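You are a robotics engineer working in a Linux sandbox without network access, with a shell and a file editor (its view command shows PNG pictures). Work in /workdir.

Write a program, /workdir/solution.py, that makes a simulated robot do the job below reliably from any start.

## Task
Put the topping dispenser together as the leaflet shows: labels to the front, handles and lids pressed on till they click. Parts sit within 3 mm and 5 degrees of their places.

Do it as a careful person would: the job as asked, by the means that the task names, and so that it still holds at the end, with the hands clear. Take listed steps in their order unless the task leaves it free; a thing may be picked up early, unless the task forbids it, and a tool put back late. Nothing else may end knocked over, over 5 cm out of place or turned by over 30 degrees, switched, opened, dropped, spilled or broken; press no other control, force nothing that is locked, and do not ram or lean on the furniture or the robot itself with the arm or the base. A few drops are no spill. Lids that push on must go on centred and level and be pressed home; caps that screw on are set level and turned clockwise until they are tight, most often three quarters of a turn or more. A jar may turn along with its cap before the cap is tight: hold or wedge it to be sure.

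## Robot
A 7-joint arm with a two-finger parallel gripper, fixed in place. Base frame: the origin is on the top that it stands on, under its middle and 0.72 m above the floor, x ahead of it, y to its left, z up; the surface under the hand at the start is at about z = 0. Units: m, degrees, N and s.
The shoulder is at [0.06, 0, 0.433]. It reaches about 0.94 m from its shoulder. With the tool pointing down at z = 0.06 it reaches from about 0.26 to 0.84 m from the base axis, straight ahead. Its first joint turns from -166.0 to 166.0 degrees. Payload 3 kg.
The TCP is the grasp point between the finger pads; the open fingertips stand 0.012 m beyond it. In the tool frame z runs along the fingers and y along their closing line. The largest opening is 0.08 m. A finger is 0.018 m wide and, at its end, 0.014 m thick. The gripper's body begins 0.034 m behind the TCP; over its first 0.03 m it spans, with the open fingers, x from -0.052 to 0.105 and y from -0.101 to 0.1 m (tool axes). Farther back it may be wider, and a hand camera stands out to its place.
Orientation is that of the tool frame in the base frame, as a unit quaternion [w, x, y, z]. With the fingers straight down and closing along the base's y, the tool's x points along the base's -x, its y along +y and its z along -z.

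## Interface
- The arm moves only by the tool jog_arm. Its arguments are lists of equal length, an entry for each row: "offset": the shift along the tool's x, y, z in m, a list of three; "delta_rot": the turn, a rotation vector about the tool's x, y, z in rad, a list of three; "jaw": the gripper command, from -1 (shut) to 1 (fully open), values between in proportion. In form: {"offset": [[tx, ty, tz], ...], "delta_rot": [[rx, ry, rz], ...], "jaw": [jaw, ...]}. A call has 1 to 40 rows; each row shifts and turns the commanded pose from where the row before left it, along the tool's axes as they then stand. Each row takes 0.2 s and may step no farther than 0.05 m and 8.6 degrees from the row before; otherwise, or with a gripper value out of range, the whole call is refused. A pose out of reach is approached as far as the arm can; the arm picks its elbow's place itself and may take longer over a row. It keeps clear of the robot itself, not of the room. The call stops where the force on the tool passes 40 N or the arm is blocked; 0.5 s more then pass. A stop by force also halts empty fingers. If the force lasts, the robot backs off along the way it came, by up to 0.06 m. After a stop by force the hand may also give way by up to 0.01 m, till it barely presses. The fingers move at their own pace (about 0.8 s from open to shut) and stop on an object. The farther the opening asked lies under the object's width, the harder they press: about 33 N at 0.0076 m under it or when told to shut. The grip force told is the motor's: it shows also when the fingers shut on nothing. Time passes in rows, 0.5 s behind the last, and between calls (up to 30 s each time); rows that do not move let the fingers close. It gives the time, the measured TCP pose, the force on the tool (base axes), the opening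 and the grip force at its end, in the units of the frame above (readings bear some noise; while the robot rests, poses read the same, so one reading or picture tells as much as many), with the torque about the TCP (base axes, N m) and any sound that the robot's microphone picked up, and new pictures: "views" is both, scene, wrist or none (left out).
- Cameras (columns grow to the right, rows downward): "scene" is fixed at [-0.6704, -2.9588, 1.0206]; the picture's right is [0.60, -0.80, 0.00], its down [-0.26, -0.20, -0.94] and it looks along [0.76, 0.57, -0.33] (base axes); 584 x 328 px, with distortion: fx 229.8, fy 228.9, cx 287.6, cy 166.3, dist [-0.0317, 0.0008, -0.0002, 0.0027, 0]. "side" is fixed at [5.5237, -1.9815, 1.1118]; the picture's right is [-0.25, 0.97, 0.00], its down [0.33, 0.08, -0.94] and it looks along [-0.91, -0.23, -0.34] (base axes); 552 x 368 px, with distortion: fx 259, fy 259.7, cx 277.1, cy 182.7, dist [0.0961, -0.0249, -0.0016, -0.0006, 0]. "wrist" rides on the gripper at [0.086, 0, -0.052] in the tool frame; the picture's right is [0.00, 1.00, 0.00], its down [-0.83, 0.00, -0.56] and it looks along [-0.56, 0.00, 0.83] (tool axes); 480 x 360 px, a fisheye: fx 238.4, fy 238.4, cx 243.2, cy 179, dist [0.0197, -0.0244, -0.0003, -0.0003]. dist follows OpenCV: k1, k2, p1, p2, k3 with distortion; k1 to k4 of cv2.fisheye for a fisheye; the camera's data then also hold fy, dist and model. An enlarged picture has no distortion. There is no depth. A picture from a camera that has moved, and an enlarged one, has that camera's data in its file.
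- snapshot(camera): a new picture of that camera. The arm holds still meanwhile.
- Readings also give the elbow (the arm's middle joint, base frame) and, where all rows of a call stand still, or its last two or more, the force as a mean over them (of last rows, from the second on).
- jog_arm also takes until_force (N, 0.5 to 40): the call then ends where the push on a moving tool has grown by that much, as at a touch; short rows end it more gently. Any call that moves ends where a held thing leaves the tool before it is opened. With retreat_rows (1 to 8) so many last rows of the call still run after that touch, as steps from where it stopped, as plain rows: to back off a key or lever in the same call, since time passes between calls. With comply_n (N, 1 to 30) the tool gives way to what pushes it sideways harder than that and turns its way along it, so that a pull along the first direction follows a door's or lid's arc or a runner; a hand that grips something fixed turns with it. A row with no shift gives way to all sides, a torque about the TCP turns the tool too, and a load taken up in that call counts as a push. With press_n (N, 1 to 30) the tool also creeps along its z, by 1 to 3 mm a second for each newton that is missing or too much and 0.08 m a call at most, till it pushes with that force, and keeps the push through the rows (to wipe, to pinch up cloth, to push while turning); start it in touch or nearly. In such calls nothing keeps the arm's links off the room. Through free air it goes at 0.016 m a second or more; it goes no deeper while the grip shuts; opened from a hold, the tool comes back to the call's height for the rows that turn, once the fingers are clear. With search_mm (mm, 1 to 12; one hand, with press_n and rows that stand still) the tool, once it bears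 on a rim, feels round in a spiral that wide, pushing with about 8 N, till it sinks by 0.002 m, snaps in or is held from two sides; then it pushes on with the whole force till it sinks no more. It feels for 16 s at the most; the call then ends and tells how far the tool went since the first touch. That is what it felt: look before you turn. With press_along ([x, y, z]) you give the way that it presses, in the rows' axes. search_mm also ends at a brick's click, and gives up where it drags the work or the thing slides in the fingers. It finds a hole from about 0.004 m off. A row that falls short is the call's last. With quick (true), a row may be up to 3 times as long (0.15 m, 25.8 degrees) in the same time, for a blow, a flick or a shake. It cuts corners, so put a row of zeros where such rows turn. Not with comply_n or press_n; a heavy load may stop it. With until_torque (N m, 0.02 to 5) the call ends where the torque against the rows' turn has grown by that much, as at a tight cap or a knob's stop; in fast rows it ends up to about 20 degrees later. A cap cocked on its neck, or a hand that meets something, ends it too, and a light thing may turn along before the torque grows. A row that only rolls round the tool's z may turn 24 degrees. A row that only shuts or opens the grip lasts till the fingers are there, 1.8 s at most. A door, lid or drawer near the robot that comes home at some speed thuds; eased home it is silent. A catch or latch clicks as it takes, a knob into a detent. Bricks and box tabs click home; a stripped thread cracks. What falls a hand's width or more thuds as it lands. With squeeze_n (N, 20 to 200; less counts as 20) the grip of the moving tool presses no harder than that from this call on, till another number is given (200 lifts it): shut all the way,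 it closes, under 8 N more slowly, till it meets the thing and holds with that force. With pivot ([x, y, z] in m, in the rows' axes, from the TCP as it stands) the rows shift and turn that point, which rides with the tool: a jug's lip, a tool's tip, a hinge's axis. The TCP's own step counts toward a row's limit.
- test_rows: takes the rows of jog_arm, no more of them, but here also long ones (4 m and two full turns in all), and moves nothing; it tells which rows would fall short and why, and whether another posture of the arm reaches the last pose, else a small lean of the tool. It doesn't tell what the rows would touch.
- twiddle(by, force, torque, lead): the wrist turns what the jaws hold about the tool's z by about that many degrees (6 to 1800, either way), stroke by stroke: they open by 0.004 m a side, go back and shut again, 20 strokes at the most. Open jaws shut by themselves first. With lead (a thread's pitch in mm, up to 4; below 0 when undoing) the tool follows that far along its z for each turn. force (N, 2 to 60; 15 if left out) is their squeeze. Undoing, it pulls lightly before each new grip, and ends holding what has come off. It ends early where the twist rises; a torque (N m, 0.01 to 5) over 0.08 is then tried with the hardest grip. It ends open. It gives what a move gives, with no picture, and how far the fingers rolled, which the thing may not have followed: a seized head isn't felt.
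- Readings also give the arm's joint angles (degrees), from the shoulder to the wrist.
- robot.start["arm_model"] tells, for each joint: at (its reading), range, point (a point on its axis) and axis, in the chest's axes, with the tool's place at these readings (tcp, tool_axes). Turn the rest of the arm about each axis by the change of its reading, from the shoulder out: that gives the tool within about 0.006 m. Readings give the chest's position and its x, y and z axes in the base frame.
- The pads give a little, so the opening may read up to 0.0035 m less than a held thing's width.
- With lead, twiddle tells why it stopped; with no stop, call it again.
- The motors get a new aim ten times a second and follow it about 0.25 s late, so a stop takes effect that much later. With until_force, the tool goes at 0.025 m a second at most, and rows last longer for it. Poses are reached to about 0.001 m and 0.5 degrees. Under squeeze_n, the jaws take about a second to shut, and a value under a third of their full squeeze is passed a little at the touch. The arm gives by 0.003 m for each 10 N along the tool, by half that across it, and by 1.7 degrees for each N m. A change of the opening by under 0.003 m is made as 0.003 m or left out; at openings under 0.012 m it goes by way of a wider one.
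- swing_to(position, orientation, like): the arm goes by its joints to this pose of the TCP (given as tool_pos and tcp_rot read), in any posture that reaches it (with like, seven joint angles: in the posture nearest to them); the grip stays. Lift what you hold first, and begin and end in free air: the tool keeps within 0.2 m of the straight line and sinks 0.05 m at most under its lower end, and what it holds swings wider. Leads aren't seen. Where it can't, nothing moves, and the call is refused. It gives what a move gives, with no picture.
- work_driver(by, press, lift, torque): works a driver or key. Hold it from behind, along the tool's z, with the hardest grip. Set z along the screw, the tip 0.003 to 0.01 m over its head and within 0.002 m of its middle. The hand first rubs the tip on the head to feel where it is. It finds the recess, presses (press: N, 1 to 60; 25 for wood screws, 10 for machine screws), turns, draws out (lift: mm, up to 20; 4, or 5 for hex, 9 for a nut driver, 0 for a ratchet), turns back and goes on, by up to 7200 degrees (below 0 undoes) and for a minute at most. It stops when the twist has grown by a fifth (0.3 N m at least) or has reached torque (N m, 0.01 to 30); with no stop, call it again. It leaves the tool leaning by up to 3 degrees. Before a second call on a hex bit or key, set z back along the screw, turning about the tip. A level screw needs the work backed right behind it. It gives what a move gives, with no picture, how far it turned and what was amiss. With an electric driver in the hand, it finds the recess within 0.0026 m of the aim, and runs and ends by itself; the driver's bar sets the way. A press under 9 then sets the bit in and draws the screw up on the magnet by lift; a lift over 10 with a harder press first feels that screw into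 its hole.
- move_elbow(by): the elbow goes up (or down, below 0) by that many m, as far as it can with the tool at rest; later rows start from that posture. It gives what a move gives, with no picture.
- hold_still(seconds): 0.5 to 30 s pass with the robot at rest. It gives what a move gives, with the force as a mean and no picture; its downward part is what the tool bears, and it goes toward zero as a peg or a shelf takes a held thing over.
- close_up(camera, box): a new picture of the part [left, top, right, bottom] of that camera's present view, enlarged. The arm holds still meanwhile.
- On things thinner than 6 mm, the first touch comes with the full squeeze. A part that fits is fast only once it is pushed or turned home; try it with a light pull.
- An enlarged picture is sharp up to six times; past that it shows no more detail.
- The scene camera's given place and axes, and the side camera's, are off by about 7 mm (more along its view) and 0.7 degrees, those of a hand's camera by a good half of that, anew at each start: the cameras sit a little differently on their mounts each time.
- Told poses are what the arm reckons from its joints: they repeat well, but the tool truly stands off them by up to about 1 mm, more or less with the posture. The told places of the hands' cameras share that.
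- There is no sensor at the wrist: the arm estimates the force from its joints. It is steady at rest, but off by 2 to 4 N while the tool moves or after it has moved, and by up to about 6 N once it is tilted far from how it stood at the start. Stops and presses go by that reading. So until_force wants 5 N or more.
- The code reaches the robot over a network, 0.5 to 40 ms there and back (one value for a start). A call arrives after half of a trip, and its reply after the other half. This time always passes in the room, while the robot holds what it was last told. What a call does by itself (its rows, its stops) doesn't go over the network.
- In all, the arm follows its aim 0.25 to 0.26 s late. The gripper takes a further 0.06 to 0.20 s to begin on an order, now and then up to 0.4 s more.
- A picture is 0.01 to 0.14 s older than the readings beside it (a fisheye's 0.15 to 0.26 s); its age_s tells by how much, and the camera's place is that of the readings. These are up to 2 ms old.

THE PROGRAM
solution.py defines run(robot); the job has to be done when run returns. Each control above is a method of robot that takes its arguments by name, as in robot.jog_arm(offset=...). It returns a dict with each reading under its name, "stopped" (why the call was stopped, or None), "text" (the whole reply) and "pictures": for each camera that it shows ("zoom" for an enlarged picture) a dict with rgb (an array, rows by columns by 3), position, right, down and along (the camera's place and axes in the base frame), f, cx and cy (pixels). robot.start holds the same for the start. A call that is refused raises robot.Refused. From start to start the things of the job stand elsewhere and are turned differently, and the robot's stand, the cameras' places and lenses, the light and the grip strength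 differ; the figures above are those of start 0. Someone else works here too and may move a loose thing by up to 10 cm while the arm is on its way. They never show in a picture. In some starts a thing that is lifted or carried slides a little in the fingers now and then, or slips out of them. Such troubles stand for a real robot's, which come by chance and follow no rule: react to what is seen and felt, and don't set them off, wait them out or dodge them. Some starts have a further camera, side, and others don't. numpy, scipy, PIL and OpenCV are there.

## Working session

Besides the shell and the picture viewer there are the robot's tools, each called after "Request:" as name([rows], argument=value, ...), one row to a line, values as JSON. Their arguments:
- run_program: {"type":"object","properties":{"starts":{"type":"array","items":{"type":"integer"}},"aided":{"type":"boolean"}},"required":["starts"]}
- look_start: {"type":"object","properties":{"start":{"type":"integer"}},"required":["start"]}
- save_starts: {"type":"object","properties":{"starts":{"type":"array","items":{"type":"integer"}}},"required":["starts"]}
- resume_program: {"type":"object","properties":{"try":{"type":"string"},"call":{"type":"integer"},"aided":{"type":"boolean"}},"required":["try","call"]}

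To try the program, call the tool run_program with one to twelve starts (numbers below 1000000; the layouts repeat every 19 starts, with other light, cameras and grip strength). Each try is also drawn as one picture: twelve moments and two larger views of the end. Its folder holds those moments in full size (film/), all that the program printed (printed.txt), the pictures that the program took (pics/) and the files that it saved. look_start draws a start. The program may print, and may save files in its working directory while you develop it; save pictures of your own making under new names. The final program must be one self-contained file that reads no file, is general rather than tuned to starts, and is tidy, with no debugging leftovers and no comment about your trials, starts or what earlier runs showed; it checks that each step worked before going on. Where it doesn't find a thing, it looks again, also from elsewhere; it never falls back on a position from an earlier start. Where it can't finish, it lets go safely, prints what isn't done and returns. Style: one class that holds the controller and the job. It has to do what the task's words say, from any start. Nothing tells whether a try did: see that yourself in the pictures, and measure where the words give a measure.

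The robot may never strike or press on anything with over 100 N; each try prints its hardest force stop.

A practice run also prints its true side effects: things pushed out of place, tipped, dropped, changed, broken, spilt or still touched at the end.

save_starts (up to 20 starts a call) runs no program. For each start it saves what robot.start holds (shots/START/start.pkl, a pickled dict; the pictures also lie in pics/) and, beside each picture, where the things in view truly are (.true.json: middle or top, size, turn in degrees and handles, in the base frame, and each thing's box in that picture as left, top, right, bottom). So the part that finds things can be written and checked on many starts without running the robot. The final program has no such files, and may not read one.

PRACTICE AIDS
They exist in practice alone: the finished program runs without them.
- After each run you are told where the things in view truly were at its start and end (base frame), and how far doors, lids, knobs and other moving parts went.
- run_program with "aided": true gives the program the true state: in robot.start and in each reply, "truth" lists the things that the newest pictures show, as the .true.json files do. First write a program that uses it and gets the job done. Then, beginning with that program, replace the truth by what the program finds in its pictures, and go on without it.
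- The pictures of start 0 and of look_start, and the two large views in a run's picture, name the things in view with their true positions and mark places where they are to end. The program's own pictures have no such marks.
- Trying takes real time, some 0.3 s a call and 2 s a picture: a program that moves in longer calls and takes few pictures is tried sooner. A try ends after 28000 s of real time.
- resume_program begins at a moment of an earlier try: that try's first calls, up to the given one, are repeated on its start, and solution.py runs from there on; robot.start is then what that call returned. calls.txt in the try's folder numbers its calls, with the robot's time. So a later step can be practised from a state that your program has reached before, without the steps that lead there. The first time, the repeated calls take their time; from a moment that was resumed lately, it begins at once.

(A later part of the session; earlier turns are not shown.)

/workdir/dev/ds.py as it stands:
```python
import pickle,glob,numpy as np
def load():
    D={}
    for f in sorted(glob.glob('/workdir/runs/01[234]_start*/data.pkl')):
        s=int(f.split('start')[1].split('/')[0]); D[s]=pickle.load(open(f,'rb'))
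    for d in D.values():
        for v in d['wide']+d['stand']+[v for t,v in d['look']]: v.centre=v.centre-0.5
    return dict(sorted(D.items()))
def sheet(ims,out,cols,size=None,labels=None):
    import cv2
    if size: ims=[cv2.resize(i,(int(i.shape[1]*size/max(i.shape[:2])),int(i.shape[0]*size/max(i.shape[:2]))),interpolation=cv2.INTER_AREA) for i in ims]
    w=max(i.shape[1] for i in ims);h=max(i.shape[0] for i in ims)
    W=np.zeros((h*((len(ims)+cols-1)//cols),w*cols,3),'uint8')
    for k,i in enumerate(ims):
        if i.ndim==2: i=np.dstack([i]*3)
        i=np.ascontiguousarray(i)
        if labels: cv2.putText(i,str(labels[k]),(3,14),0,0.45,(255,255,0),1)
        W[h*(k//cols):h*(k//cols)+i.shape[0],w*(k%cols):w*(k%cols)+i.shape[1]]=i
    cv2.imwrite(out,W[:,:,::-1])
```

```bash
cd /workdir; f=runs/035_start60/log.txt; grep -v " pic " $f | awk '($2>=372 && $2<=390) || ($2>=690 && $2<=840)' | cut -c1-210 | head -70; ls runs/035_start60 | grep -i "seated" | head; cat dev/sh.py
```

```text
 634  377 SABOTAGE wheel [50.00 -4.00 202.00]
 636  380 ERROR wheel 1 the arm was stopped
 637  382 DROPPED wheel [0.358 0.281 0.237] T[3.00 -0.4 97.10] y-23.3 t43
 641  386 seated wheel 0.482 [0.4 0.3 1.00 -2.70 26.60 -0.5] T[3.30 0.4 -10.50] y-23.4 t43 rel[50.60 -0.4 140.00] 23
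 641  386 FELL IN wheel
 641  386 cramped ()
 643  386 PLAN handle 0 handle move -25 104.03 [0.619 52.98 0.021 67.02 -0 47.00]
 994  690   * snap None [3.87 1.23 -0.25]
 994  690 push -1.17 [-0.3 1.20 0.5 -0.1 -0.1 -0.1] [3.87 1.23 -0.25] snap T[0.5 -1.70 0.2] y15.5 t90 rel[-49.10 -36.70 130.00] 164
1008  699 seated handle 0.644 [-0.4 -0.8 -0.8 -0.8 -0 0.6] T[0.4 -0.1 -0.3] y1.6 t90 rel[-50.40 -39.40 130.00] 178
1008  699 cramped ()
1008  699 PLAN handle 1 handle move -25 108.98 [0.619 52.98 0.021 67.02 -0 47.00]
1016  708 look handle 0.69 [-0.2 -0 0.2 0 0 0] T[0.7 -1.30 0.1] y21.0 t0
1022  715 look handle 0.823 [0.7 0.3 0.2 0 0 0] T[1.50 -1.00 0.1] y21.0 t0
1025  717 width 0.0308 [0.32 -0.13 1.88]
1028  719 creep (28 [4.00 4.00 4.00 4.00 4.00 4.00 4.00])
1044  727 grip handle 0.857 [0 -0.1 -0 -0 -0.2 0] 0.868 [0 -0.1 -0 -0 -0.2 0] T[0.9 -1.00 -0.2] y50.5 t72
1056  736 put handle [0.2 0.2 -0.2 -0.4 0.2 0.2] [0.65 1.61 3.29]
1060  741 cramped ()
1060  741 PLAN handle 1 handle fit 10 24.84 [0.448 41.70 0.13 -17.05 0 10.00]
1066  747 look handle 0.627 [-4.80 1.60 0.1 -0 0 -1.80] T[1.50 -1.20 0.2] y-3.6 t89
1072  754 look handle 0.596 [-0.4 0.1 -0.9 0 -0 3.80] T[1.20 -1.10 -0.8] y0.1 t89
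1074  756 width 0.0312 [0.32 -1.22 2.51]
1077  758 creep (28 [3.00 3.00 5.00 10.00 13.00 14.00 14.00])
1093  766 grip handle 0.592 [-1.30 -0.3 0.8 0.2 -1.40 -1.10] 0.592 [-1.30 -0.3 0.8 0.2 -1.40 -1.10] T[1.10 -0.6 -0.5] y-3.0 t88
1093  766 mate chute 0.728 [-0 -0.5 0.3 0 0 0] 0.733 [-0.1 -0.5 0.2 0 0 0] T[0.8 -0.1 -0.1] y-0.4 t0
1103  772 grip handle 0.477 [-0.4 -0.1 0.4 0.1 -0.5 -0.5] 0.49 [-0.5 -0.1 0.4 0.1 -0.5 -0.6] T[1.30 -0.2 -0.9] y0.0 t90
1103  772 grip handle 0.477 [-0.4 -0.1 0.4 0.1 -0.5 -0.5] 0.508 [14.60 0.3 -6.10 -0.4 -38.80 0] T[1.30 -0.2 -0.9] y0.0 t90
1104  772 mate chute 0.844 [-0.2 -0.1 -0.3 0 0 0] 0.64 [-0.4 0.2 0 0 0 0] T[0.9 -0.2 -0.4] y-0.4 t0
1114  780 push -2.01 [-0.8 2.00 -0.7 0.2 0.3 -0.2] [1.31 -0.37 0.95]  T[1.80 -0.7 -0.9] y1.5 t91 rel[49.70 -35.30 130.00] -2
1117  781 press [2.47 -0.26 1.74]
1121  782 press [4.25 1.81 2.32]
1124  784 press [8.66 1.22 2.87]
1132  786 grip handle 0.418 [-1.00 0.1 -0.4 0 -1.00 -0.2] 0.438 [-5.30 -0.3 0.9 -0.1 -4.10 0.1] T[2.00 0.3 -1.10] y1.8 t91
1133  786 grip handle 0.418 [-1.00 0.1 -0.4 0 -1.00 -0.2] 0.434 [3.20 -0.4 -1.90 0.2 6.90 -0.3] T[2.00 0.3 -1.10] y1.8 t91
1134  786 mate chute 0.825 [-0.2 0.7 0.3 0 0 0] 0.825 [-0.2 0.7 0.3 0 0 0] T[1.40 -0.7 -0.1] y-0.4 t0
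1147  796 push -1.56 [-0.1 1.60 -0.3 -0.2 0.2 0.1] [2.37 2.56 1.81]  T[2.40 -0.3 -1.30] y2.7 t91 rel[50.20 -34.40 131.00] -3
1150  798 press [4.42 5.01 2.45]
1154  799 press [8.83 3.92 3.09]
1157  800 press [9.97 5.60 3.21]
1163  803 grip handle 0.382 [0.8 1.00 0.9 0 3.70 0.1] 0.353 [-8.10 -0 -21.20 -0.2 -11.40 -0.1] T[1.00 0.6 -1.60] y3.7 t92
1164  803 grip handle 0.382 [0.8 1.00 0.9 0 3.70 0.1] 0.389 [14.80 0.1 -27.10 -0.1 -4.40 0.1] T[1.00 0.6 -1.60] y3.7 t92
1165  803 mate chute 0.855 [0.3 0.2 -0.4 0 0 0] 0.655 [0.1 0.5 -0.1 0 0 0] T[1.10 -0.5 -0.5] y-0.4 t0
1177  813 push -1.66 [-1.10 1.70 1.40 0.3 -0 0.1] [4.11 2.69 1.05]  T[2.40 -0 -1.00] y2.7 t92 rel[49.20 -34.00 132.00] -3
1180  814 press [7.29 3.99 0.67]
1183  816 press [10.09 3.08 0.53]
1186  817 press [10.69 4.15 1.12]
1194  820 grip handle 0.458 [0.3 -0 3.00 -0.1 -4.50 0] 0.332 [-4.20 0.5 -20.00 0.3 17.10 -0] T[1.40 -0.7 -4.00] y2.6 t92
1196  820 grip handle 0.458 [0.3 -0 3.00 -0.1 -4.50 0] 0.706 [-8.30 0.2 28.60 -0.6 -40.10 -0] T[1.40 -0.7 -4.00] y2.6 t92
1197  820 mate chute 0.853 [0.1 0.1 -0.1 0 0 0] 0.665 [-0.2 0.4 0.2 0 0 0] T[1.00 -0.5 -0.5] y-0.4 t0
1213  831 push -1.89 [0.5 1.90 0.6 0.2 0.2 0.1] [1.78 2.15 -0.79]  T[-15.60 -7.80 -25.80] y45.7 t132 rel[50.20 -53.20 156.00] -46
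1214  832 press [2.24 1.72 -0.72]
1216  834 press [2.31 2.18 -0.8]
1218  835 press [2.26 2.13 -0.52]
1222  838 ERROR handle 1 the handle doesn't go in
d016_seated_chute.jpg
d020_seated_chute.jpg
d025_seated_wheel.jpg
d031_seated_wheel.jpg
d053_seated_handle.jpg
import sys,glob,cv2
sys.path.insert(0,'/workdir/dev')
from ds import sheet
# usage: sh.py size cols run:n,n,n ...
size,cols=int(sys.argv[1]),int(sys.argv[2]); ims=[];lab=[]
for a in sys.argv[3:]:
    run,ns=a.split(':')
    d=glob.glob('/workdir/runs/%s_start%s'%tuple(run.split('_')))[0]
    for n in ns.split(','):
        for f in sorted(glob.glob(d+('/d%03d_*.jpg'%int(n) if n.isdigit() else '/d*_%s*.jpg'%n))):
            ims.append(cv2.imread(f)[:,:,::-1]); lab.append(run+' '+f.split('/')[-1][:-4])
sheet(ims,'/tmp/a.png',cols,size,lab)
```

```bash
cd /workdir; grep -h "seated wheel" runs/03[0-5]_start*/log.txt | awk '{print $5}' | sort -n | awk '{a[NR]=$1} END{for(i=1;i<=NR;i++) printf "%s ", a[i]; print ""}'; for k in chute handle hopper lid; do echo $k; grep -h "seated $k" runs/03[4-5]_start*/log.txt | awk '{print $5}' | sort -n | awk '{a[NR]=$1} END{for(i=1;i<=NR && i<=20;i++) printf "%s ", a[i]; print " med", a[int(NR/2)], NR}'; done
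```

```text
0.205 0.37 0.37 0.374 0.4 0.419 0.441 0.442 0.451 0.482 0.484 0.518 0.518 0.527 0.528 0.537 0.543 0.546 0.552 0.553 0.569 0.571 0.572 0.572 0.574 0.588 0.591 0.592 0.593 0.597 0.607 0.611 0.613 0.618 0.618 0.622 0.624 0.625 0.627 0.632 0.633 0.636 0.639 0.641 0.643 0.647 0.648 0.652 0.653 0.654 0.662 0.675 0.676 0.678 0.689 0.69 0.694 0.7 0.702 0.707 0.708 0.715 0.717 0.718 0.722 0.722 0.723 0.725 0.731 0.733 0.735 0.736 0.744 0.749 
chute
0.0333 0.0557 0.214 0.216 0.754 0.786 0.792 0.795 0.805 0.815 0.821 0.825 0.83 0.831 0.832 0.832 0.833 0.837 0.842 0.846  med 0.854 50
handle
0.592 0.607 0.622 0.64 0.644 0.644 0.656 0.67 0.674 0.684 0.687 0.69 0.695 0.704 0.708 0.709 0.714 0.72 0.721 0.722  med 0.757 72
hopper
0.162 0.197 0.201 0.239 0.251 0.255 0.261 0.281 0.745 0.754 0.789 0.792 0.799 0.81 0.832 0.838 0.838 0.838 0.839 0.843  med 0.876 77
lid
0.683 0.731 0.733 0.736 0.741 0.756 0.76 0.767 0.774 0.784 0.784 0.8 0.805 0.809 0.809 0.816 0.821 0.826 0.829 0.829  med 0.865 65
```

```bash
cd /workdir/dev; python3 sh.py 400 3 035_60:31,25 035_55:seated_wheel 035_59:seated_wheel; ls ../runs/035_start60 | grep -v "^d\|^w" 
```

```text
calls.txt
film
film.png
log.txt
pics
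printed.txt
solution.py
start.pkl
```

View /tmp/a.png

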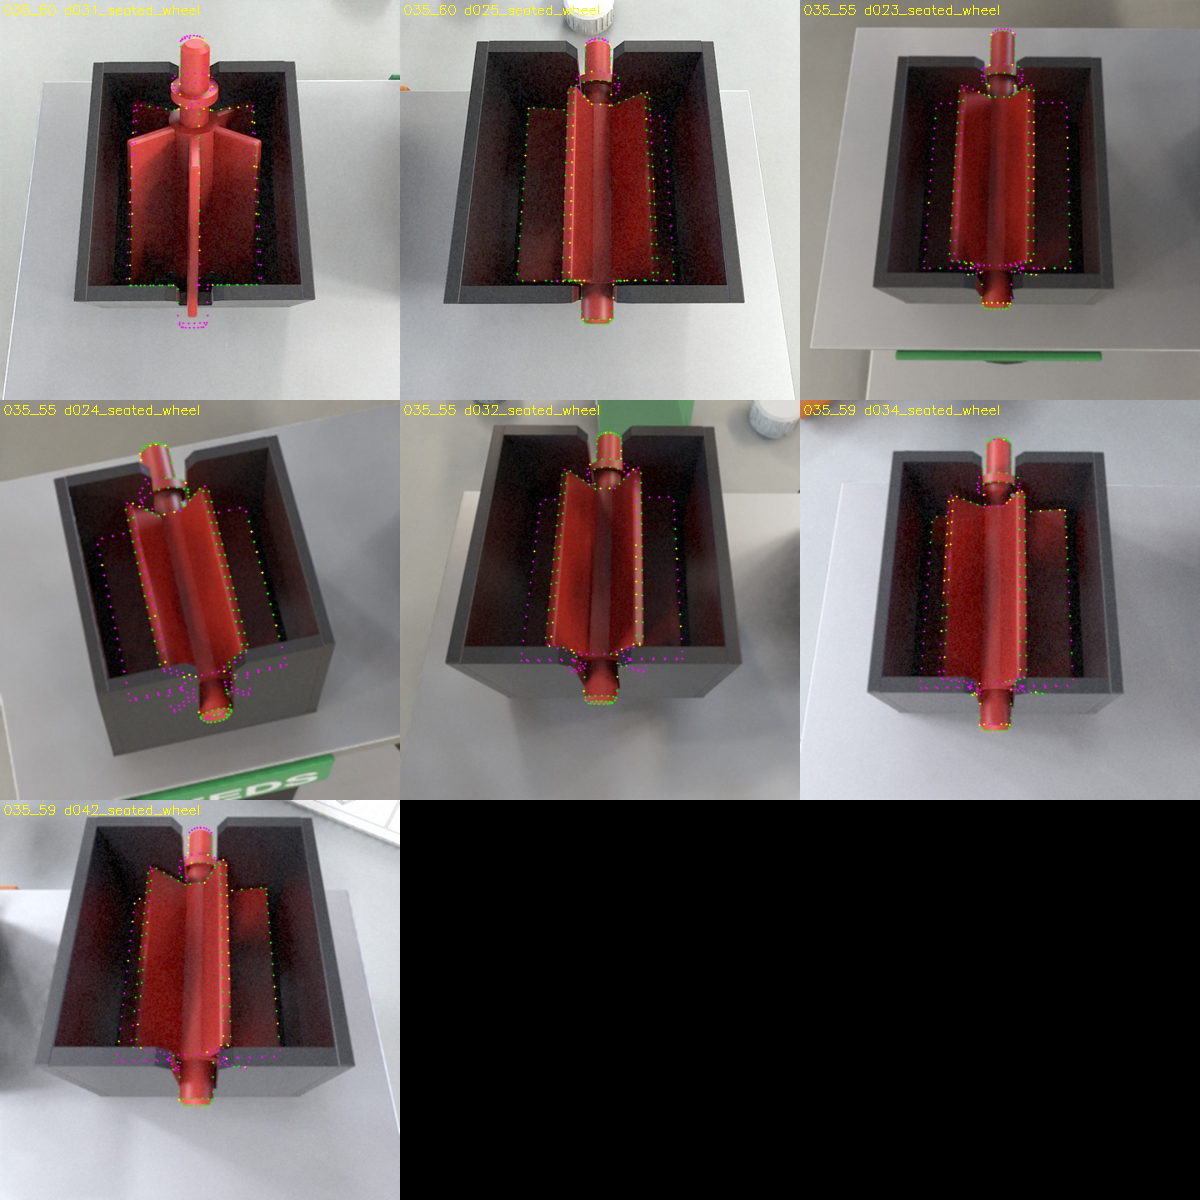

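```bash
cd /workdir; f=runs/035_start59/log.txt; grep -v " pic \| hop " $f | awk '($2>=1139 && $2<=1330)' | cut -c1-190 | head -50; echo; grep -v " pic \| hop " $f | awk '($2>=1385 && $2<=1420)' | cut -c1-190 | head -20
```

```text
1632 1139 SABOTAGE lid [50.00 2.00 268.00]
1634 1142 ERROR lid 1 the arm was stopped
1635 1144 DROPPED lid [0.359 0.202 0.304] T[-10.30 21.50 57.40] y5.7 t1
1677 1172 study lid 0.245
1677 1172 not found lid black 0.401 [0.158 -0.171 0.013] T[-211.30 -351.60 -246.10] y-21.3 t1
1682 1176 study lid 0.247
1682 1176 not found lid black 0.376 [0.147 -0.171 0.013] T[-221.70 -351.90 -246.20] y-21.2 t1
1690 1184 study lid 0.328
1690 1184 not found lid black 0.3 [0.645 0.407 0.015] T[141.00 -177.30 1.70] y-41.5 t0
1696 1190 study lid 0.582
1698 1190 study lid 0.943
1698 1190 not found lid black 0.289 [0.077 0.278 0.013] T[-292.30 97.50 -246.10] y32.0 t1
1716 1210 swing off [4.99 -0.198 0.001 138.79 9.36 48.86 -141.65] [17.30 -0.2 -12.30 138.70 9.30 49.00 -141.60]
1723 1210 tumbled 0.336 3
1723 1210 not found tumbled lid 0.661 [0.398 0.154 0.063] T[29.00 -26.50 -196.00] y1.0 t1
1744 1230 tumbled 0.583 3
1744 1230 found tumbled lid 0.6 [0.318 0.291 0.164] T[-51.00 109.80 -95.30] y5.7 t1
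1745 1230 cramped ((lid inf inf))
1746 1230 PLAN lid 1 lid move 50 162.78 [0.577 45.01 0.027 -45.01 -0 48.00]
1756 1245 look lid 0.678 [-3.80 0.7 -0.2 2.10 -2.70 -0.3] T[-54.30 110.90 -95.50] y5.4 t1
1761 1252 look lid 0.622 [-0.3 0.1 -0.4 -0.6 1.00 -0.1] T[-54.80 110.90 -95.80] y5.3 t1
1765 1254 width 0.056 [-3.45 1.54 -0.1]
1768 1256 snag [0.328 0.298] -0.0445 32.98
1768 1256 snag [0.328 0.298] -0.0445 32.98
1768 1256 snag [0.328 0.298] -0.0445 32.98
1768 1256 snag [0.328 0.298] -0.0445 32.98
1768 1256 snag [0.328 0.298] -0.0445 32.98
1768 1256 snag [0.328 0.298] -0.0445 32.98
1768 1256 creep None
1778 1260 grip lid 0.405 [-0.3 1.20 1.40 -0.1 -2.40 -0.2] 0.492 [-5.10 -0.2 0.9 -0.1 10.40 0.1] T[-52.50 -174.80 29.20] y29.9 t0
1781 1260 grip lid 0.492 [-5.10 -0.2 0.9 -0.1 10.40 0.1] 0.444 [-28.50 -0.3 33.70 -0.1 -30.00 0.1] T[-51.80 -176.30 26.20] y29.6 t0
1781 1260 untipped 0.492 0.444 [-1.10 0.1 4.00 0.1 -10.40 0.1]
1794 1270 put lid [-0.1 0.1 -1.00 0.3 -0.1 -0.2] [-3.79 0.45 0.61]
1798 1276 cramped ()
1799 1276 PLAN lid 1 lid fit 0 20.31 [0.361 34.12 0.264 -37.56 0 0]
1807 1282 look lid 0.427 [4.50 3.50 -0.3 0 0 0.5] T[2.10 2.00 -5.00] y-0.1 t7
1810 1285   * None stopped in row 3: the force on the tool changed by as much as was asked; the commanded pos [-1.80 -0.9 -1.50]
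1810 1285 unsettled [1.00 0.3 76.70 0 0 -0.1] [51.40 60.80 1.70 72.90 -2.00 46.20 23.80] [-1.80 -0.9 -1.50] clock: 1284.7
1810 1285 ERROR lid 1 the hand can't get down to the lid
1816 1289 cramped ()
1817 1289 PLAN lid 1 lid fit 0 20.31 [0.361 34.12 0.264 52.44 0 0]
1830 1298 look lid 0.547 [-9.50 -2.40 0.3 0 0 -7.50] T[0.6 -0.4 0.2] y0.4 t0
1834 1301   * None stopped in row 3: the force on the tool changed by as much as was asked; the commanded pos [-0.4 -1.50 0.1]
1834 1301 unsettled [-0.4 0.7 76.80 -0 0.2 0] [53.20 59.20 0 75.90 0.3 45.10 -149.40] [-0.4 -1.50 0.1] clock: 1301.2
1834 1301 ERROR lid 1 the hand can't get down to the lid
1839 1306 cramped ()
1840 1306 PLAN lid 1 lid fit 0 20.31 [0.361 34.12 0.264 -22.56 0 0]
1848 1311 look lid 0.576 [0.5 -1.10 0.4 0 0 -0.1] T[0.1 -1.40 0.2] y0.3 t0
1850 1313   * None stopped in row 4: the force on the tool changed by as much as was asked; the commanded pos [-1.00 -1.00 -1.40]
1850 1313 unsettled [-1.00 1.20 67.90 -0.2 -0.1 -0] [52.30 60.30 1.20 75.50 -1.80 44.40 -73.10] [-1.00 -1.00 -1.40] clock: 1312.9

1946 1387   * None stopped in row 6: the force on the tool changed by as much as was asked; the commanded pos [1.70 0.8 -0.6]
1946 1387 unsettled [0.2 -0.8 59.60 -0.1 0.3 -0.1] [49.60 60.90 2.80 75.80 -3.30 43.60 -54.40] [1.70 0.8 -0.6] clock: 1387.4
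1946 1387 ERROR lid 1 the hand can't get down to the lid
1952 1392 cramped ()
1952 1392 PLAN lid 1 lid fit 0 20.51 [0.361 34.12 0.264 -67.56 0 0]
1959 1396 look lid 0.73 [3.70 -9.80 -0.2 0 0 -2.30] T[-0.5 -0.8 -0.4] y-0.5 t0
1963 1400   * None stopped in row 7: the force on the tool changed by as much as was asked; the commanded pos [-1.20 0.3 -2.80]
1963 1400 unsettled [0.2 1.30 60.10 0.4 0.2 -0.2] [50.90 60.00 0.3 77.60 0.2 42.30 -24.50] [-1.20 0.3 -2.80] clock: 1399.9
1963 1400 ERROR lid 1 the hand can't get down to the lid
1969 1404 cramped ()
1969 1404 PLAN lid 1 lid fit 10 25.91 [0.361 34.12 0.265 -82.56 -0 10.00]
1979 1411 look lid 0.362 [-2.60 -5.60 0.4 0 0 -0.2] T[-1.10 -0.4 0.2] y0.3 t0
1979 1411 ERROR lid 1 it isn't where it lay
```

```bash
cd /workdir; f=runs/035_start50/log.txt; grep -v " pic \| hop " $f | awk '($2>=1262 && $2<=1500)' | cut -c1-190 | head -50; sed -n 1,200p src/f_find.py | grep -n "def " 
```

```text
1816 1262 SABOTAGE lid [50.00 3.00 268.00]
1818 1265 ERROR lid 1 the arm was stopped
1819 1267 DROPPED lid [0.42 0.002 0.304] T[7.70 -1.80 58.10] y7.6 t0
1861 1299 study lid 0.325
1873 1308 leaning 0.197 0.414 [-12.10 4.70 39.30 66.70 -37.10 -96.80]
1873 1308 study lid 0.314
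1873 1308 not found lid black 0.646 [0.102 -0.304 0.058] T[-310.40 -308.30 -200.90] y13.9 t0
1882 1318 study lid 0.342
1892 1324 leaning 0.35 0.626 [-41.10 14.20 41.00 -119.50 103.40 84.10]
1892 1324 study lid 0.526
1892 1324 found lid black 0.502 [0.302 0.075 0.033] T[-109.60 71.10 -226.50] y23.9 t0
1892 1324 cramped ((lid inf inf))
1894 1324 shove [-0.032 0.024 0] 508 244.45 inf
1895 1324 shove [-0.048 -0.064 0] 465 312.17 inf
1896 1324 shove [0.012 -0.079 0] 389 290.40 inf
1896 1324 shove [0.032 -0.024 0] 479 326.54 inf
1897 1324 shove [0.06 -0.007 0] 461 329.90 inf
1898 1324 shove [0.079 0.012 0] 429 306.51 inf
1898 1324 shove [0.073 0.032 0] 423 323.56 inf
1899 1324 shove [-0.032 0.024 0] 508 244.45 inf
1900 1324 shove [-0.048 -0.064 0] 465 312.17 inf
1901 1324 shove [0.012 -0.079 0] 389 290.40 inf
1901 1324 shove [0.032 -0.024 0] 479 326.54 inf
1902 1324 shove [0.06 -0.007 0] 461 329.90 inf
1902 1324 shove [0.079 0.012 0] 429 306.51 inf
1903 1324 shove [0.073 0.032 0] 423 323.56 inf
1904 1324 PLAN lid 1 lid fit 0 20.40 [0.36 0.372 0.265 158.12 0 0]
1915 1344 look lid 0.794 [12.70 -3.50 0.2 0 0 -10.10] T[0 0.2 -0.3] y-0.6 t0
1920 1350 look lid 0.765 [-0.4 0.3 0.1 0 0 -0] T[-0.4 0.5 -0.1] y-0.6 t0
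1922 1352 width 0.0168 [0.51 -1.72 -0.95]
1925 1354 creep (59 [4.00 4.00 4.00 4.00 4.00 4.00 9.00 14.00 19.00 23.00 23.00 27.00 29.00 29.00 29.00])
1943 1369   * thud, thud None [-0.5 -0.8 -2.00]
1944 1370   * thud None [-0.49 -0.87 -2.03]
1946 1370 grip lid 0.713 [-0.2 0.5 0.3 0.4 -0.5 -0] 0.716 [-0.4 0.5 0.5 0.5 -0.6 -0] T[-0.3 -0.2 -0.6] y-0.5 t0
1947 1370 untipped 0.713 0.71 [0 -0.1 0.2 0.4 0.5 0.2]
1947 1370 mate hopper 0.756 [0.4 -0.7 -0.8 0 0 -0.6] 0.756 [0.4 -0.7 -0.8 0 0 -0.6] T[-0 0.1 -1.10] y-0.1 t0
1951 1374   * thud None [-0.37 -0.58 -0.75]
1957 1378 grip lid 0.706 [-0.5 -0.1 -0.2 0 -0.3 -0.1] 0.707 [-0.4 -0.1 -0.2 -0 -0.3 -0.1] T[-0.8 0.2 -0.4] y-0.2 t0
1957 1378 untipped 0.706 0.705 [0.2 0.1 -0.2 -0.1 0.3 0]
1958 1378 mate hopper 0.824 [0.1 0.1 0.3 0 0 -0.1] 0.824 [0.1 0.1 0.3 0 0 -0.1] T[-0.1 0.1 -0.8] y-0.2 t0
1969 1387   * None stopped in row 7: the force on the tool changed by as much as was asked; the commanded pos [0.4 -0.8 -0.6]
1969 1387 push 1.15 [0.2 -0.1 1.20 -0.2 -0 -0] [0.4 -0.8 -0.6] T[-0.2 -0.7 -0.3] y-0.2 t0 rel[51.70 2.80 253.00] 90
1973 1388 press [-0.04 -0.59 1.57]
1977 1389 press [-1.19 -0.56 6.67]
1981 1391 press [-1.86 0.09 9.30]
1984 1392   * snap None [-2.89 0.1 12.16]
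1984 1392 press [-2.89 0.1 12.16]
1992 1397 seated lid 0.923 [-0.2 -0.6 0.4 -0 0.2 -0] T[-1.10 0.1 -0.4] y-0.2 t0 rel[50.30 2.60 252.00] 90
1992 1397 cramped ((lid inf inf))
1993 1397 shove [-0.032 0.024 0] 508 244.42 inf
5:    def grain(image, blur):
13:    def doubled(normals):
16:    def scan(self, shape, poses, views, span, step, screens=(), ways=np.eye(3)[:2]):
39:    def match(self, shape, poses, views, span, step, screens=(), spread=(5, 5, 0, 0, 0, 8), axes=None,
49:    def shake(self, shape, pose, score, views, spread, screens=(), axes=None, count=12):
66:    def level(self, height):
71:    def seen(self, view, cells, screens):
77:    def peaks(self, score, apart, count):
84:    def sweep(self, shape, heights, views, count):
108:    def likeness(view, colour):
117:    def spots(self, colour, height, radius, views, screens, prior, count):
133:    def tint(self, view, shape, pose, colour):
147:    def outlines(self, view, shape, poses):
153:    def unexplained(self, view, colour):
162:    def contrast(self, view, image, field, shape, poses):
177:    def rummage(self, kind, colour, places, views):
```

```bash
cd /workdir; f=runs/035_start59/log.txt; grep " pic " $f | awk '($2>=1139 && $2<=1260)' | cut -c1-100 | tr '\n' ';'; ls runs/035_start59 | grep -E "tumbled|^w" | tr '\n' ' '; sed -n 100,199p src/f_find.py
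```

```text
1677 1172    pic 88;1682 1176    pic 89;1690 1184    pic 90;1696 1190    pic 91;1698 1190    pic 92;1723 1210    pic 93;1723 1210    pic 94;1723 1210    pic 95;1744 1230    pic 96;1744 1230    pic 97;1744 1230    pic 98;1756 1245    pic 99;1761 1252    pic 100;1781 1260    pic 101;d093_tumbled_lid.jpg d094_tumbled_lid.jpg d095_tumbled_lid.jpg d096_tumbled_lid.jpg d097_tumbled_lid.jpg d098_tumbled_lid.jpg d118_tumbled_lid.jpg d119_tumbled_lid.jpg d120_tumbled_lid.jpg d121_tumbled_lid.jpg d122_tumbled_lid.jpg d123_tumbled_lid.jpg d124_tumbled_lid.jpg d125_tumbled_lid.jpg d126_tumbled_lid.jpg d133_tumbled_lid.jpg d134_tumbled_lid.jpg d135_tumbled_lid.jpg d136_tumbled_lid.jpg d137_tumbled_lid.jpg d138_tumbled_lid.jpg d139_tumbled_lid.jpg d140_tumbled_lid.jpg d141_tumbled_lid.jpg d146_tumbled_lid.jpg d147_tumbled_lid.jpg d148_tumbled_lid.jpg d149_tumbled_lid.jpg d150_tumbled_lid.jpg d151_tumbled_lid.jpg d152_tumbled_lid.jpg d153_tumbled_lid.jpg d154_tumbled_lid.jpg d158_tumbled_lid.jpg d159_tumbled_lid.jpg d160_tumbled_lid.jpg d161_tumbled_lid.jpg d162_tumbled_lid.jpg d163_tumbled_lid.jpg d164_tumbled_lid.jpg d165_tumbled_lid.jpg d166_tumbled_lid.jpg d170_tumbled_lid.jpg d171_tumbled_lid.jpg d172_tumbled_lid.jpg d173_tumbled_lid.jpg d174_tumbled_lid.jpg d175_tumbled_lid.jpg d176_tumbled_lid.jpg d177_tumbled_lid.jpg d178_tumbled_lid.jpg d185_tumbled_lid.jpg d186_tumbled_lid.jpg d187_tumbled_lid.jpg d188_tumbled_lid.jpg d189_tumbled_lid.jpg d190_tumbled_lid.jpg d191_tumbled_lid.jpg d192_tumbled_lid.jpg d193_tumbled_lid.jpg w001.pkl w002.pkl w003.pkl w004.pkl w005.pkl w006.pkl w007.pkl w008.pkl w009.pkl w010.pkl w011.pkl w012.pkl w013.pkl w014.pkl w015.pkl w016.pkl w017.pkl w018.pkl w019.pkl w020.pkl w021.pkl w022.pkl w023.pkl w024.pkl w025.pkl w026.pkl w027.pkl w028.pkl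 w029.pkl w030.pkl w031.pkl w032.pkl w033.pkl w034.pkl w035.pkl w036.pkl w037.pkl w038.pkl w039.pkl w040.pkl w041.pkl w042.pkl w043.pkl w044.pkl                 ways = -self.doubled(self.apply(turn, shape.tangents[index])).astype(np.float32)
                for (x, y, _), way in zip(offsets, ways):
                    score += cv2.transform(field[y:y + rows, x:x + columns], way[None])
            best_yaw[score > best] = yaw
            best = np.maximum(best, score)
        return [self.shift(*cells[top][:2]) @ self.turn("z", best_yaw[top]) for top in self.peaks(best, 0.02, count)]

    @staticmethod
    def likeness(view, colour):
        """For each pixel, how much it looks like the colour; for black and white, on a log scale."""
        rgb = view.rgb.astype(np.float32) / 255
        if colour in ("black", "white"):
            return np.log(rgb.max(2) + 0.08) * -1 if colour == "black" else np.log(rgb.min(2) + 0.25) * 2
        hue, saturation, value = cv2.split(cv2.cvtColor(rgb, cv2.COLOR_RGB2HSV))
        middle, width, least = {"red": (0, 11, 0.5), "orange": (23, 12, 0.5), "green": (120, 35, 0.25)}[colour]
        return np.float32((np.abs((hue - middle + 180) % 360 - 180) < width) & (saturation > least) & (value > 0.12))

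    def spots(self, colour, height, radius, views, screens, prior, count):
        """Places where a patch of the colour stands out from what is round it, weighed by the prior."""
        cells = self.level(height)
        ticks = np.arange(-16, 17) * self.CELL
        away = np.hypot(*np.meshgrid(ticks, ticks))
        inner, ring = (mask / np.float32(mask.sum()) for mask in
                       (away < 0.85 * radius, (away > 1.3 * radius) & (away < 1.3 * radius + 0.016)))
        votes, count_seen = 0, 0.3
        for view in views:
            seen = self.seen(view, cells, screens)
            patch = self.sample(self.likeness(view, colour), self.project(view, cells))
            votes = votes + seen * np.clip(cv2.filter2D(patch, -1, inner - ring), 0, 0.8)
            count_seen = count_seen + seen
        score = cv2.GaussianBlur(votes / count_seen, (0, 0), 1) * prior
        return [cells[top] for top in self.peaks(score - 0.08, 0.025, count)]

    def tint(self, view, shape, pose, colour):
        """From 0 to 1, how well the picture's colour inside the shape's outline suits the colour."""
        outline = cv2.convexHull(np.rint(self.project(view, self.apply(pose, shape.corners))).astype(np.int32))
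        mask = cv2.fillConvexPoly(np.zeros(view.rgb.shape[:2], np.uint8), outline, 1)
        if mask.sum() < 10:
            return 0.0
        ring = cv2.dilate(mask, np.ones((int(0.5 * mask.sum() ** 0.5) + 3,) * 2)) > mask
        likeness = self.likeness(view, colour)
        if colour in ("black", "white"):
            contrast = np.median(likeness[mask > 0]) - np.median(likeness[ring])
            inside = np.median(view.rgb[mask > 0], 0) + 40
            return float(np.clip(contrast / 0.3, 0, 1) * (inside.max() < 1.45 * inside.min()))
        return float(min(1, likeness[mask > 0].mean() / 0.5))

    def outlines(self, view, shape, poses):
        """For each pose, the corners of a polygon round the shape in the picture."""
        pixels = self.project(view, shape.corners @ poses[:, :3, :3].swapaxes(1, 2) + poses[:, None, :3, 3])
        angles = np.arange(16) * np.pi / 8
        return np.take_along_axis(pixels, (pixels @ [np.cos(angles), np.sin(angles)]).argmax(1)[..., None], 1)

    def unexplained(self, view, colour):
        """The likeness to the colour, blanked out where the view shows a known thing of that colour."""
        image = cv2.GaussianBlur(self.likeness(view, colour), (0, 0), 1)
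        for thing in self.others():
            if thing.colour == colour and self.showing([view], self.middle(thing)):
                outline = self.outlines(view, self.shapes[thing.kind], thing.pose[None])
                cv2.fillConvexPoly(image, np.rint(outline[0]).astype(np.int32), np.nan)
        return image

    def contrast(self, view, image, field, shape, poses):
        """For each pose, how much higher the image is just inside the shape's outline than just
        outside, and how well the outline follows the edges in the field."""
        corners = self.outlines(view, shape, poses)
        sides, centres = np.roll(corners, -1, 1) - corners, corners.mean(1, keepdims=True)
        spokes = np.hstack([corners + share * sides - centres for share in (0.25, 0.75)])
        sides = np.hstack([sides, sides])
        lengths = np.linalg.norm(sides, axis=2) + 1e-9
        steps = sum(np.nan_to_num(self.sample(image, centres + (1 - share) * spokes)
                                  - self.sample(image, centres + (1 + share) * spokes)).clip(-0.4, 0.4)
                    for share in (0.04, 0.12, 0.35))
        ways = self.doubled((sides / lengths[..., None]).reshape(-1, 2)).reshape(sides.shape)
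        edges = -(self.sample(field, centres + spokes) * ways).sum(2)
        return np.average(0.5 * steps + 0.5 * edges * (steps > 0), 1, lengths)

    def rummage(self, kind, colour, places, views):
        """Poses of a part that may lie any way up near any of the places, bred to suit its patch
        of colour in the views. They come with their scores, the best first."""
        shape, images = self.shapes[kind], [self.unexplained(view, colour) for view in views]
        pixels = [np.linalg.norm(places.mean(0) - self.eye(view)) / view.f for view in views]
        places, turns = places.copy(), Rotation.from_quat(self.random.normal(size=(len(places), 4)))
        for size in np.geomspace(1, 0.15, 16):
            poses = np.tile(np.eye(4), (len(places), 1, 1))
            places[:, 2] = np.maximum(places[:, 2], (turns.as_matrix()[:, 2] @ (shape.middle - shape.corners).T).max(1))
            poses[:, :3, :3], poses[:, :3, 3] = turns.as_matrix(), places - turns.apply(shape.middle)
            fields = [self.grain(self.tones(view), max(0.8, 6 * MM * size / pixel))
                      for view, pixel in zip(views, pixels)]
            seen = np.array([~self.hidden(view, places, self.hand(view)) for view in views])
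            contrasts = [self.contrast(*sight, shape, poses) for sight in zip(views, images, fields)]
            scores = (seen * contrasts).sum(0) / (seen.sum(0) + 0.5)
            order = np.argsort(-scores)[:2000]
            marks = np.c_[places, 0.05 * poses[:, :3, "xyz".index(self.PARTS[kind].twins[0])]][order]
            betters = np.tril(cdist(marks, marks) < 0.025, -1).sum(1)
            parents = np.repeat(order[betters < 4][:160], 16)
            noise = size * self.random.normal(size=(len(parents), 6)) * (np.arange(len(parents)) % 16 > 0)[:, None]
            places = places[parents] + 7 * MM * noise[:, :3]
            turns = Rotation.from_rotvec(0.35 * noise[:, 3:]) * turns[parents]
        return [(poses[index], scores[index]) for index in order[betters == 0]]
```

```bash
cd /workdir/dev; cat rp.py | head -40; grep -n "wide" ../runs/035_start59/log.txt | awk -F'[: ]+' '$4>1100 && $4<1300 || $3>1100 && $3<1300' | head; python3 - <<'E'
import sys,pickle,cv2,glob
sys.path.insert(0,'/workdir/dev')
from ds import sheet
import re
L=open('/workdir/runs/035_start59/log.txt').read().splitlines()
w=[l for l in L if 'pic wide' in l and 1140<=int(l.split()[1])<=1230]
print(w)
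E
grep -n "pkl" dbg.py
```

```text
from off import *
import json,pickle
def rdir(r): return glob.glob('/workdir/runs/%s_start%s'%tuple(r.split('_')))[0]
def rjob(r): return Job(SimpleNamespace(start=pickle.load(open(rdir(r)+'/start.pkl','rb'))))
def rviews(j,r,cam='wrist'):
    out=[]
    for f in sorted(glob.glob(rdir(r)+'/pics/*_%s.json'%cam)):
        p=json.load(open(f)); p['rgb']=cv2.imread(f[:-4]+'png')[:,:,::-1].copy()
        v=j.read_picture(p); v.tool=v.told@np.linalg.inv(j.LENS); v.opening=0.08; v.name=f.split('/')[-1]; out.append(v)
    return out
def rstate(r,n):
    j=rjob(r); d=pickle.load(open(rdir(r)+'/d%03d.pkl'%n,'rb')); j.mount=d['mount']; j.grip=d['grip']; j.things=[]
    for k,c,P,slot,held in d['things']:
        t=j.thing(k,c,P); t.slot=slot; j.things.append(t)
        if held: j.held=t
        if k=='stand': j.stand=t
    v=SimpleNamespace(**d['view']); j.tool=v.tool; j.reading=dict(j.reading,grip_width=v.opening)
    return j,v,d
def rwide(j,r,n):
    d=pickle.load(open(rdir(r)+'/w%03d.pkl'%n,'rb')); p=dict(d['pic'],rgb=cv2.imdecode(d['jpg'],1))
    v=j.read_picture(p); v.tool=v.told@np.linalg.inv(j.LENS); v.opening=d['reading'].get('grip_width',0.014); v.truth=d['truth']; return v
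def tdist(j,kind,pose,truth):
    c=j.apply(pose,j.shapes[kind].middle); ts=[t for t in truth if KIND.get(t['name'])==kind]
    if not ts: return 'T-'
    t=min(ts,key=lambda t:np.linalg.norm(t['centre']-c)); ax=pose[:3,1 if kind in('wheel','handle') else 2]
    return 'T%s t%s/%.0f'%(((c-t['centre'])*1000).round(),t['tilt'],np.degrees(np.arccos(ax[2])))
[]
39:    _pickle.dump(dict(view=keep,items=items,mount=self.mount,grip=self.grip,things=[(t.kind,t.colour,t.pose,t.slot,t is self.held) for t in self.things],truth=_TR[0]),open('d%03d.pkl'%_N[0],'wb'))
42:    def __init__(s,r): s.r=r; s.start=r.start; s.Refused=r.Refused; _pickle.dump(r.start,open('start.pkl','wb'))
50:                    _W[0]+=1; _pickle.dump(dict(pic={k:v for k,v in p.items() if k!='rgb'},jpg=cv2.imencode('.png',p['rgb'])[1],truth=_TR[0],reading={k:v for k,v in out.items() if k not in('pictures','truth')}),open('w%03d.pkl'%_W[0],'wb'))
```

```bash
cd /workdir/dev; python3 - <<'E'
import sys,pickle,cv2,glob
sys.path.insert(0,'/workdir/dev')
from ds import sheet
ims=[];lab=[]
for n in range(1,45):
    d=pickle.load(open('/workdir/runs/035_start59/w%03d.pkl'%n,'rb'))
    t=d['reading']['clock']
    if 1140<t<1240: ims.append(cv2.imdecode(d['jpg'],1)); lab.append('w%d %d'%(n,t))
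for n in (96,97,98):
    ims.append(cv2.imread(glob.glob('/workdir/runs/035_start59/d%03d_*.jpg'%n)[0])[:,:,::-1]); lab.append(str(n))
sheet(ims,'/tmp/a.png',3,420,lab); print(lab)
E
```

```text
Traceback (most recent call last):
  File "<stdin>", line 7, in <module>
KeyError: 'clock'
```

View /tmp/a.png

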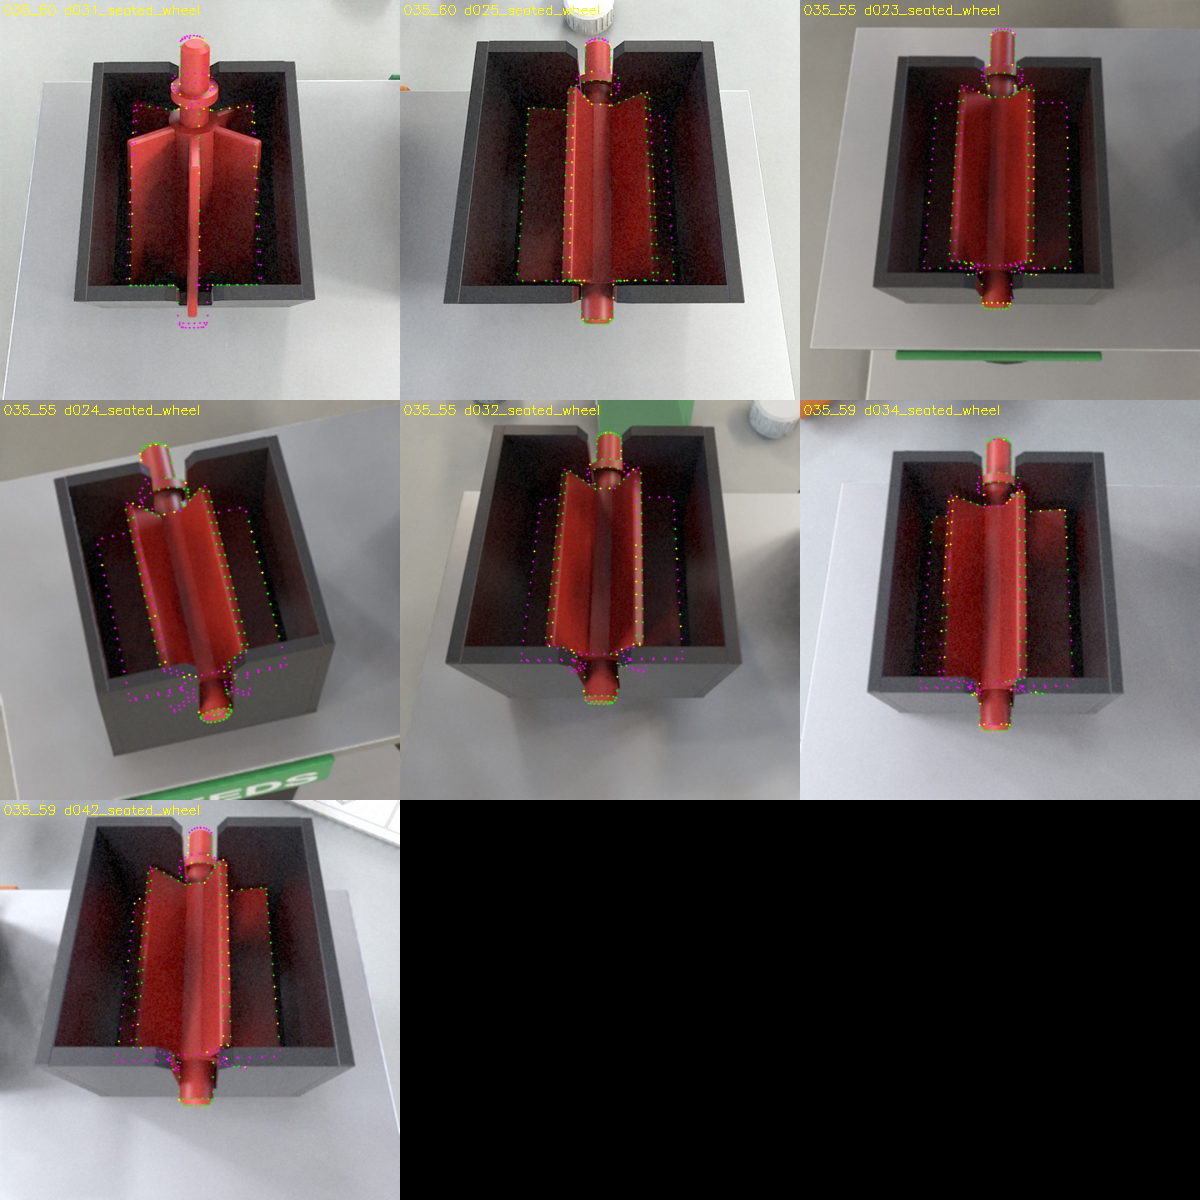

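```bash
cd /workdir/dev; grep -n "snapshot" ../runs/035_start59/calls.txt | awk '{print NR": "$0}' | cut -c1-60 | sed -n 5,24p; python3 - <<'E'
import sys,pickle,cv2,glob
d=pickle.load(open('/workdir/runs/035_start59/w010.pkl','rb')); print(d['reading'].keys(), d['pic'].keys())
E
```

```text
5: 13:13 13.0 s snapshot
6: 16:16 16.2 s snapshot
7: 106:106 197.8 s snapshot
8: 109:109 202.2 s snapshot
9: 112:112 207.0 s snapshot
10: 311:311 597.3 s snapshot
11: 314:314 601.6 s snapshot
12: 317:317 606.1 s snapshot
13: 476:476 885.2 s snapshot
14: 479:479 887.4 s snapshot
15: 482:482 891.5 s snapshot
16: 631:631 1152.1 s snapshot
17: 634:634 1154.4 s snapshot
18: 637:637 1157.0 s snapshot
19: 787:787 1418.6 s snapshot
20: 790:790 1423.0 s snapshot
21: 793:793 1427.5 s snapshot
22: 847:847 1559.3 s snapshot
23: 850:850 1563.8 s snapshot
24: 853:853 1566.9 s snapshot
dict_keys(['stopped', 'text', 'taken']) dict_keys(['position', 'right', 'down', 'along', 'f', 'cx', 'cy', 'fy', 'dist', 'model', 'age_s'])
```

```bash
cd /workdir/dev; cat > shw.py <<'E'
import sys,pickle,cv2,glob
sys.path.insert(0,'/workdir/dev')
from ds import sheet
# usage: shw.py size cols run:w16,w17,96 ...
size,cols=int(sys.argv[1]),int(sys.argv[2]); ims=[];lab=[]
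for a in sys.argv[3:]:
    run,ns=a.split(':'); d=glob.glob('/workdir/runs/%s_start%s'%tuple(run.split('_')))[0]
    for n in ns.split(','):
        if n[0]=='w': ims.append(cv2.imdecode(pickle.load(open(d+'/w%03d.pkl'%int(n[1:]),'rb'))['jpg'],1))
        else: ims.append(cv2.imread(glob.glob(d+'/d%03d_*.jpg'%int(n))[0])[:,:,::-1])
        lab.append(run+' '+n)
sheet(ims,'/tmp/a.png',cols,size,lab)
E
python3 shw.py 400 3 035_59:w16,w17,w18,96,97,98
```

```text
(no output)
```

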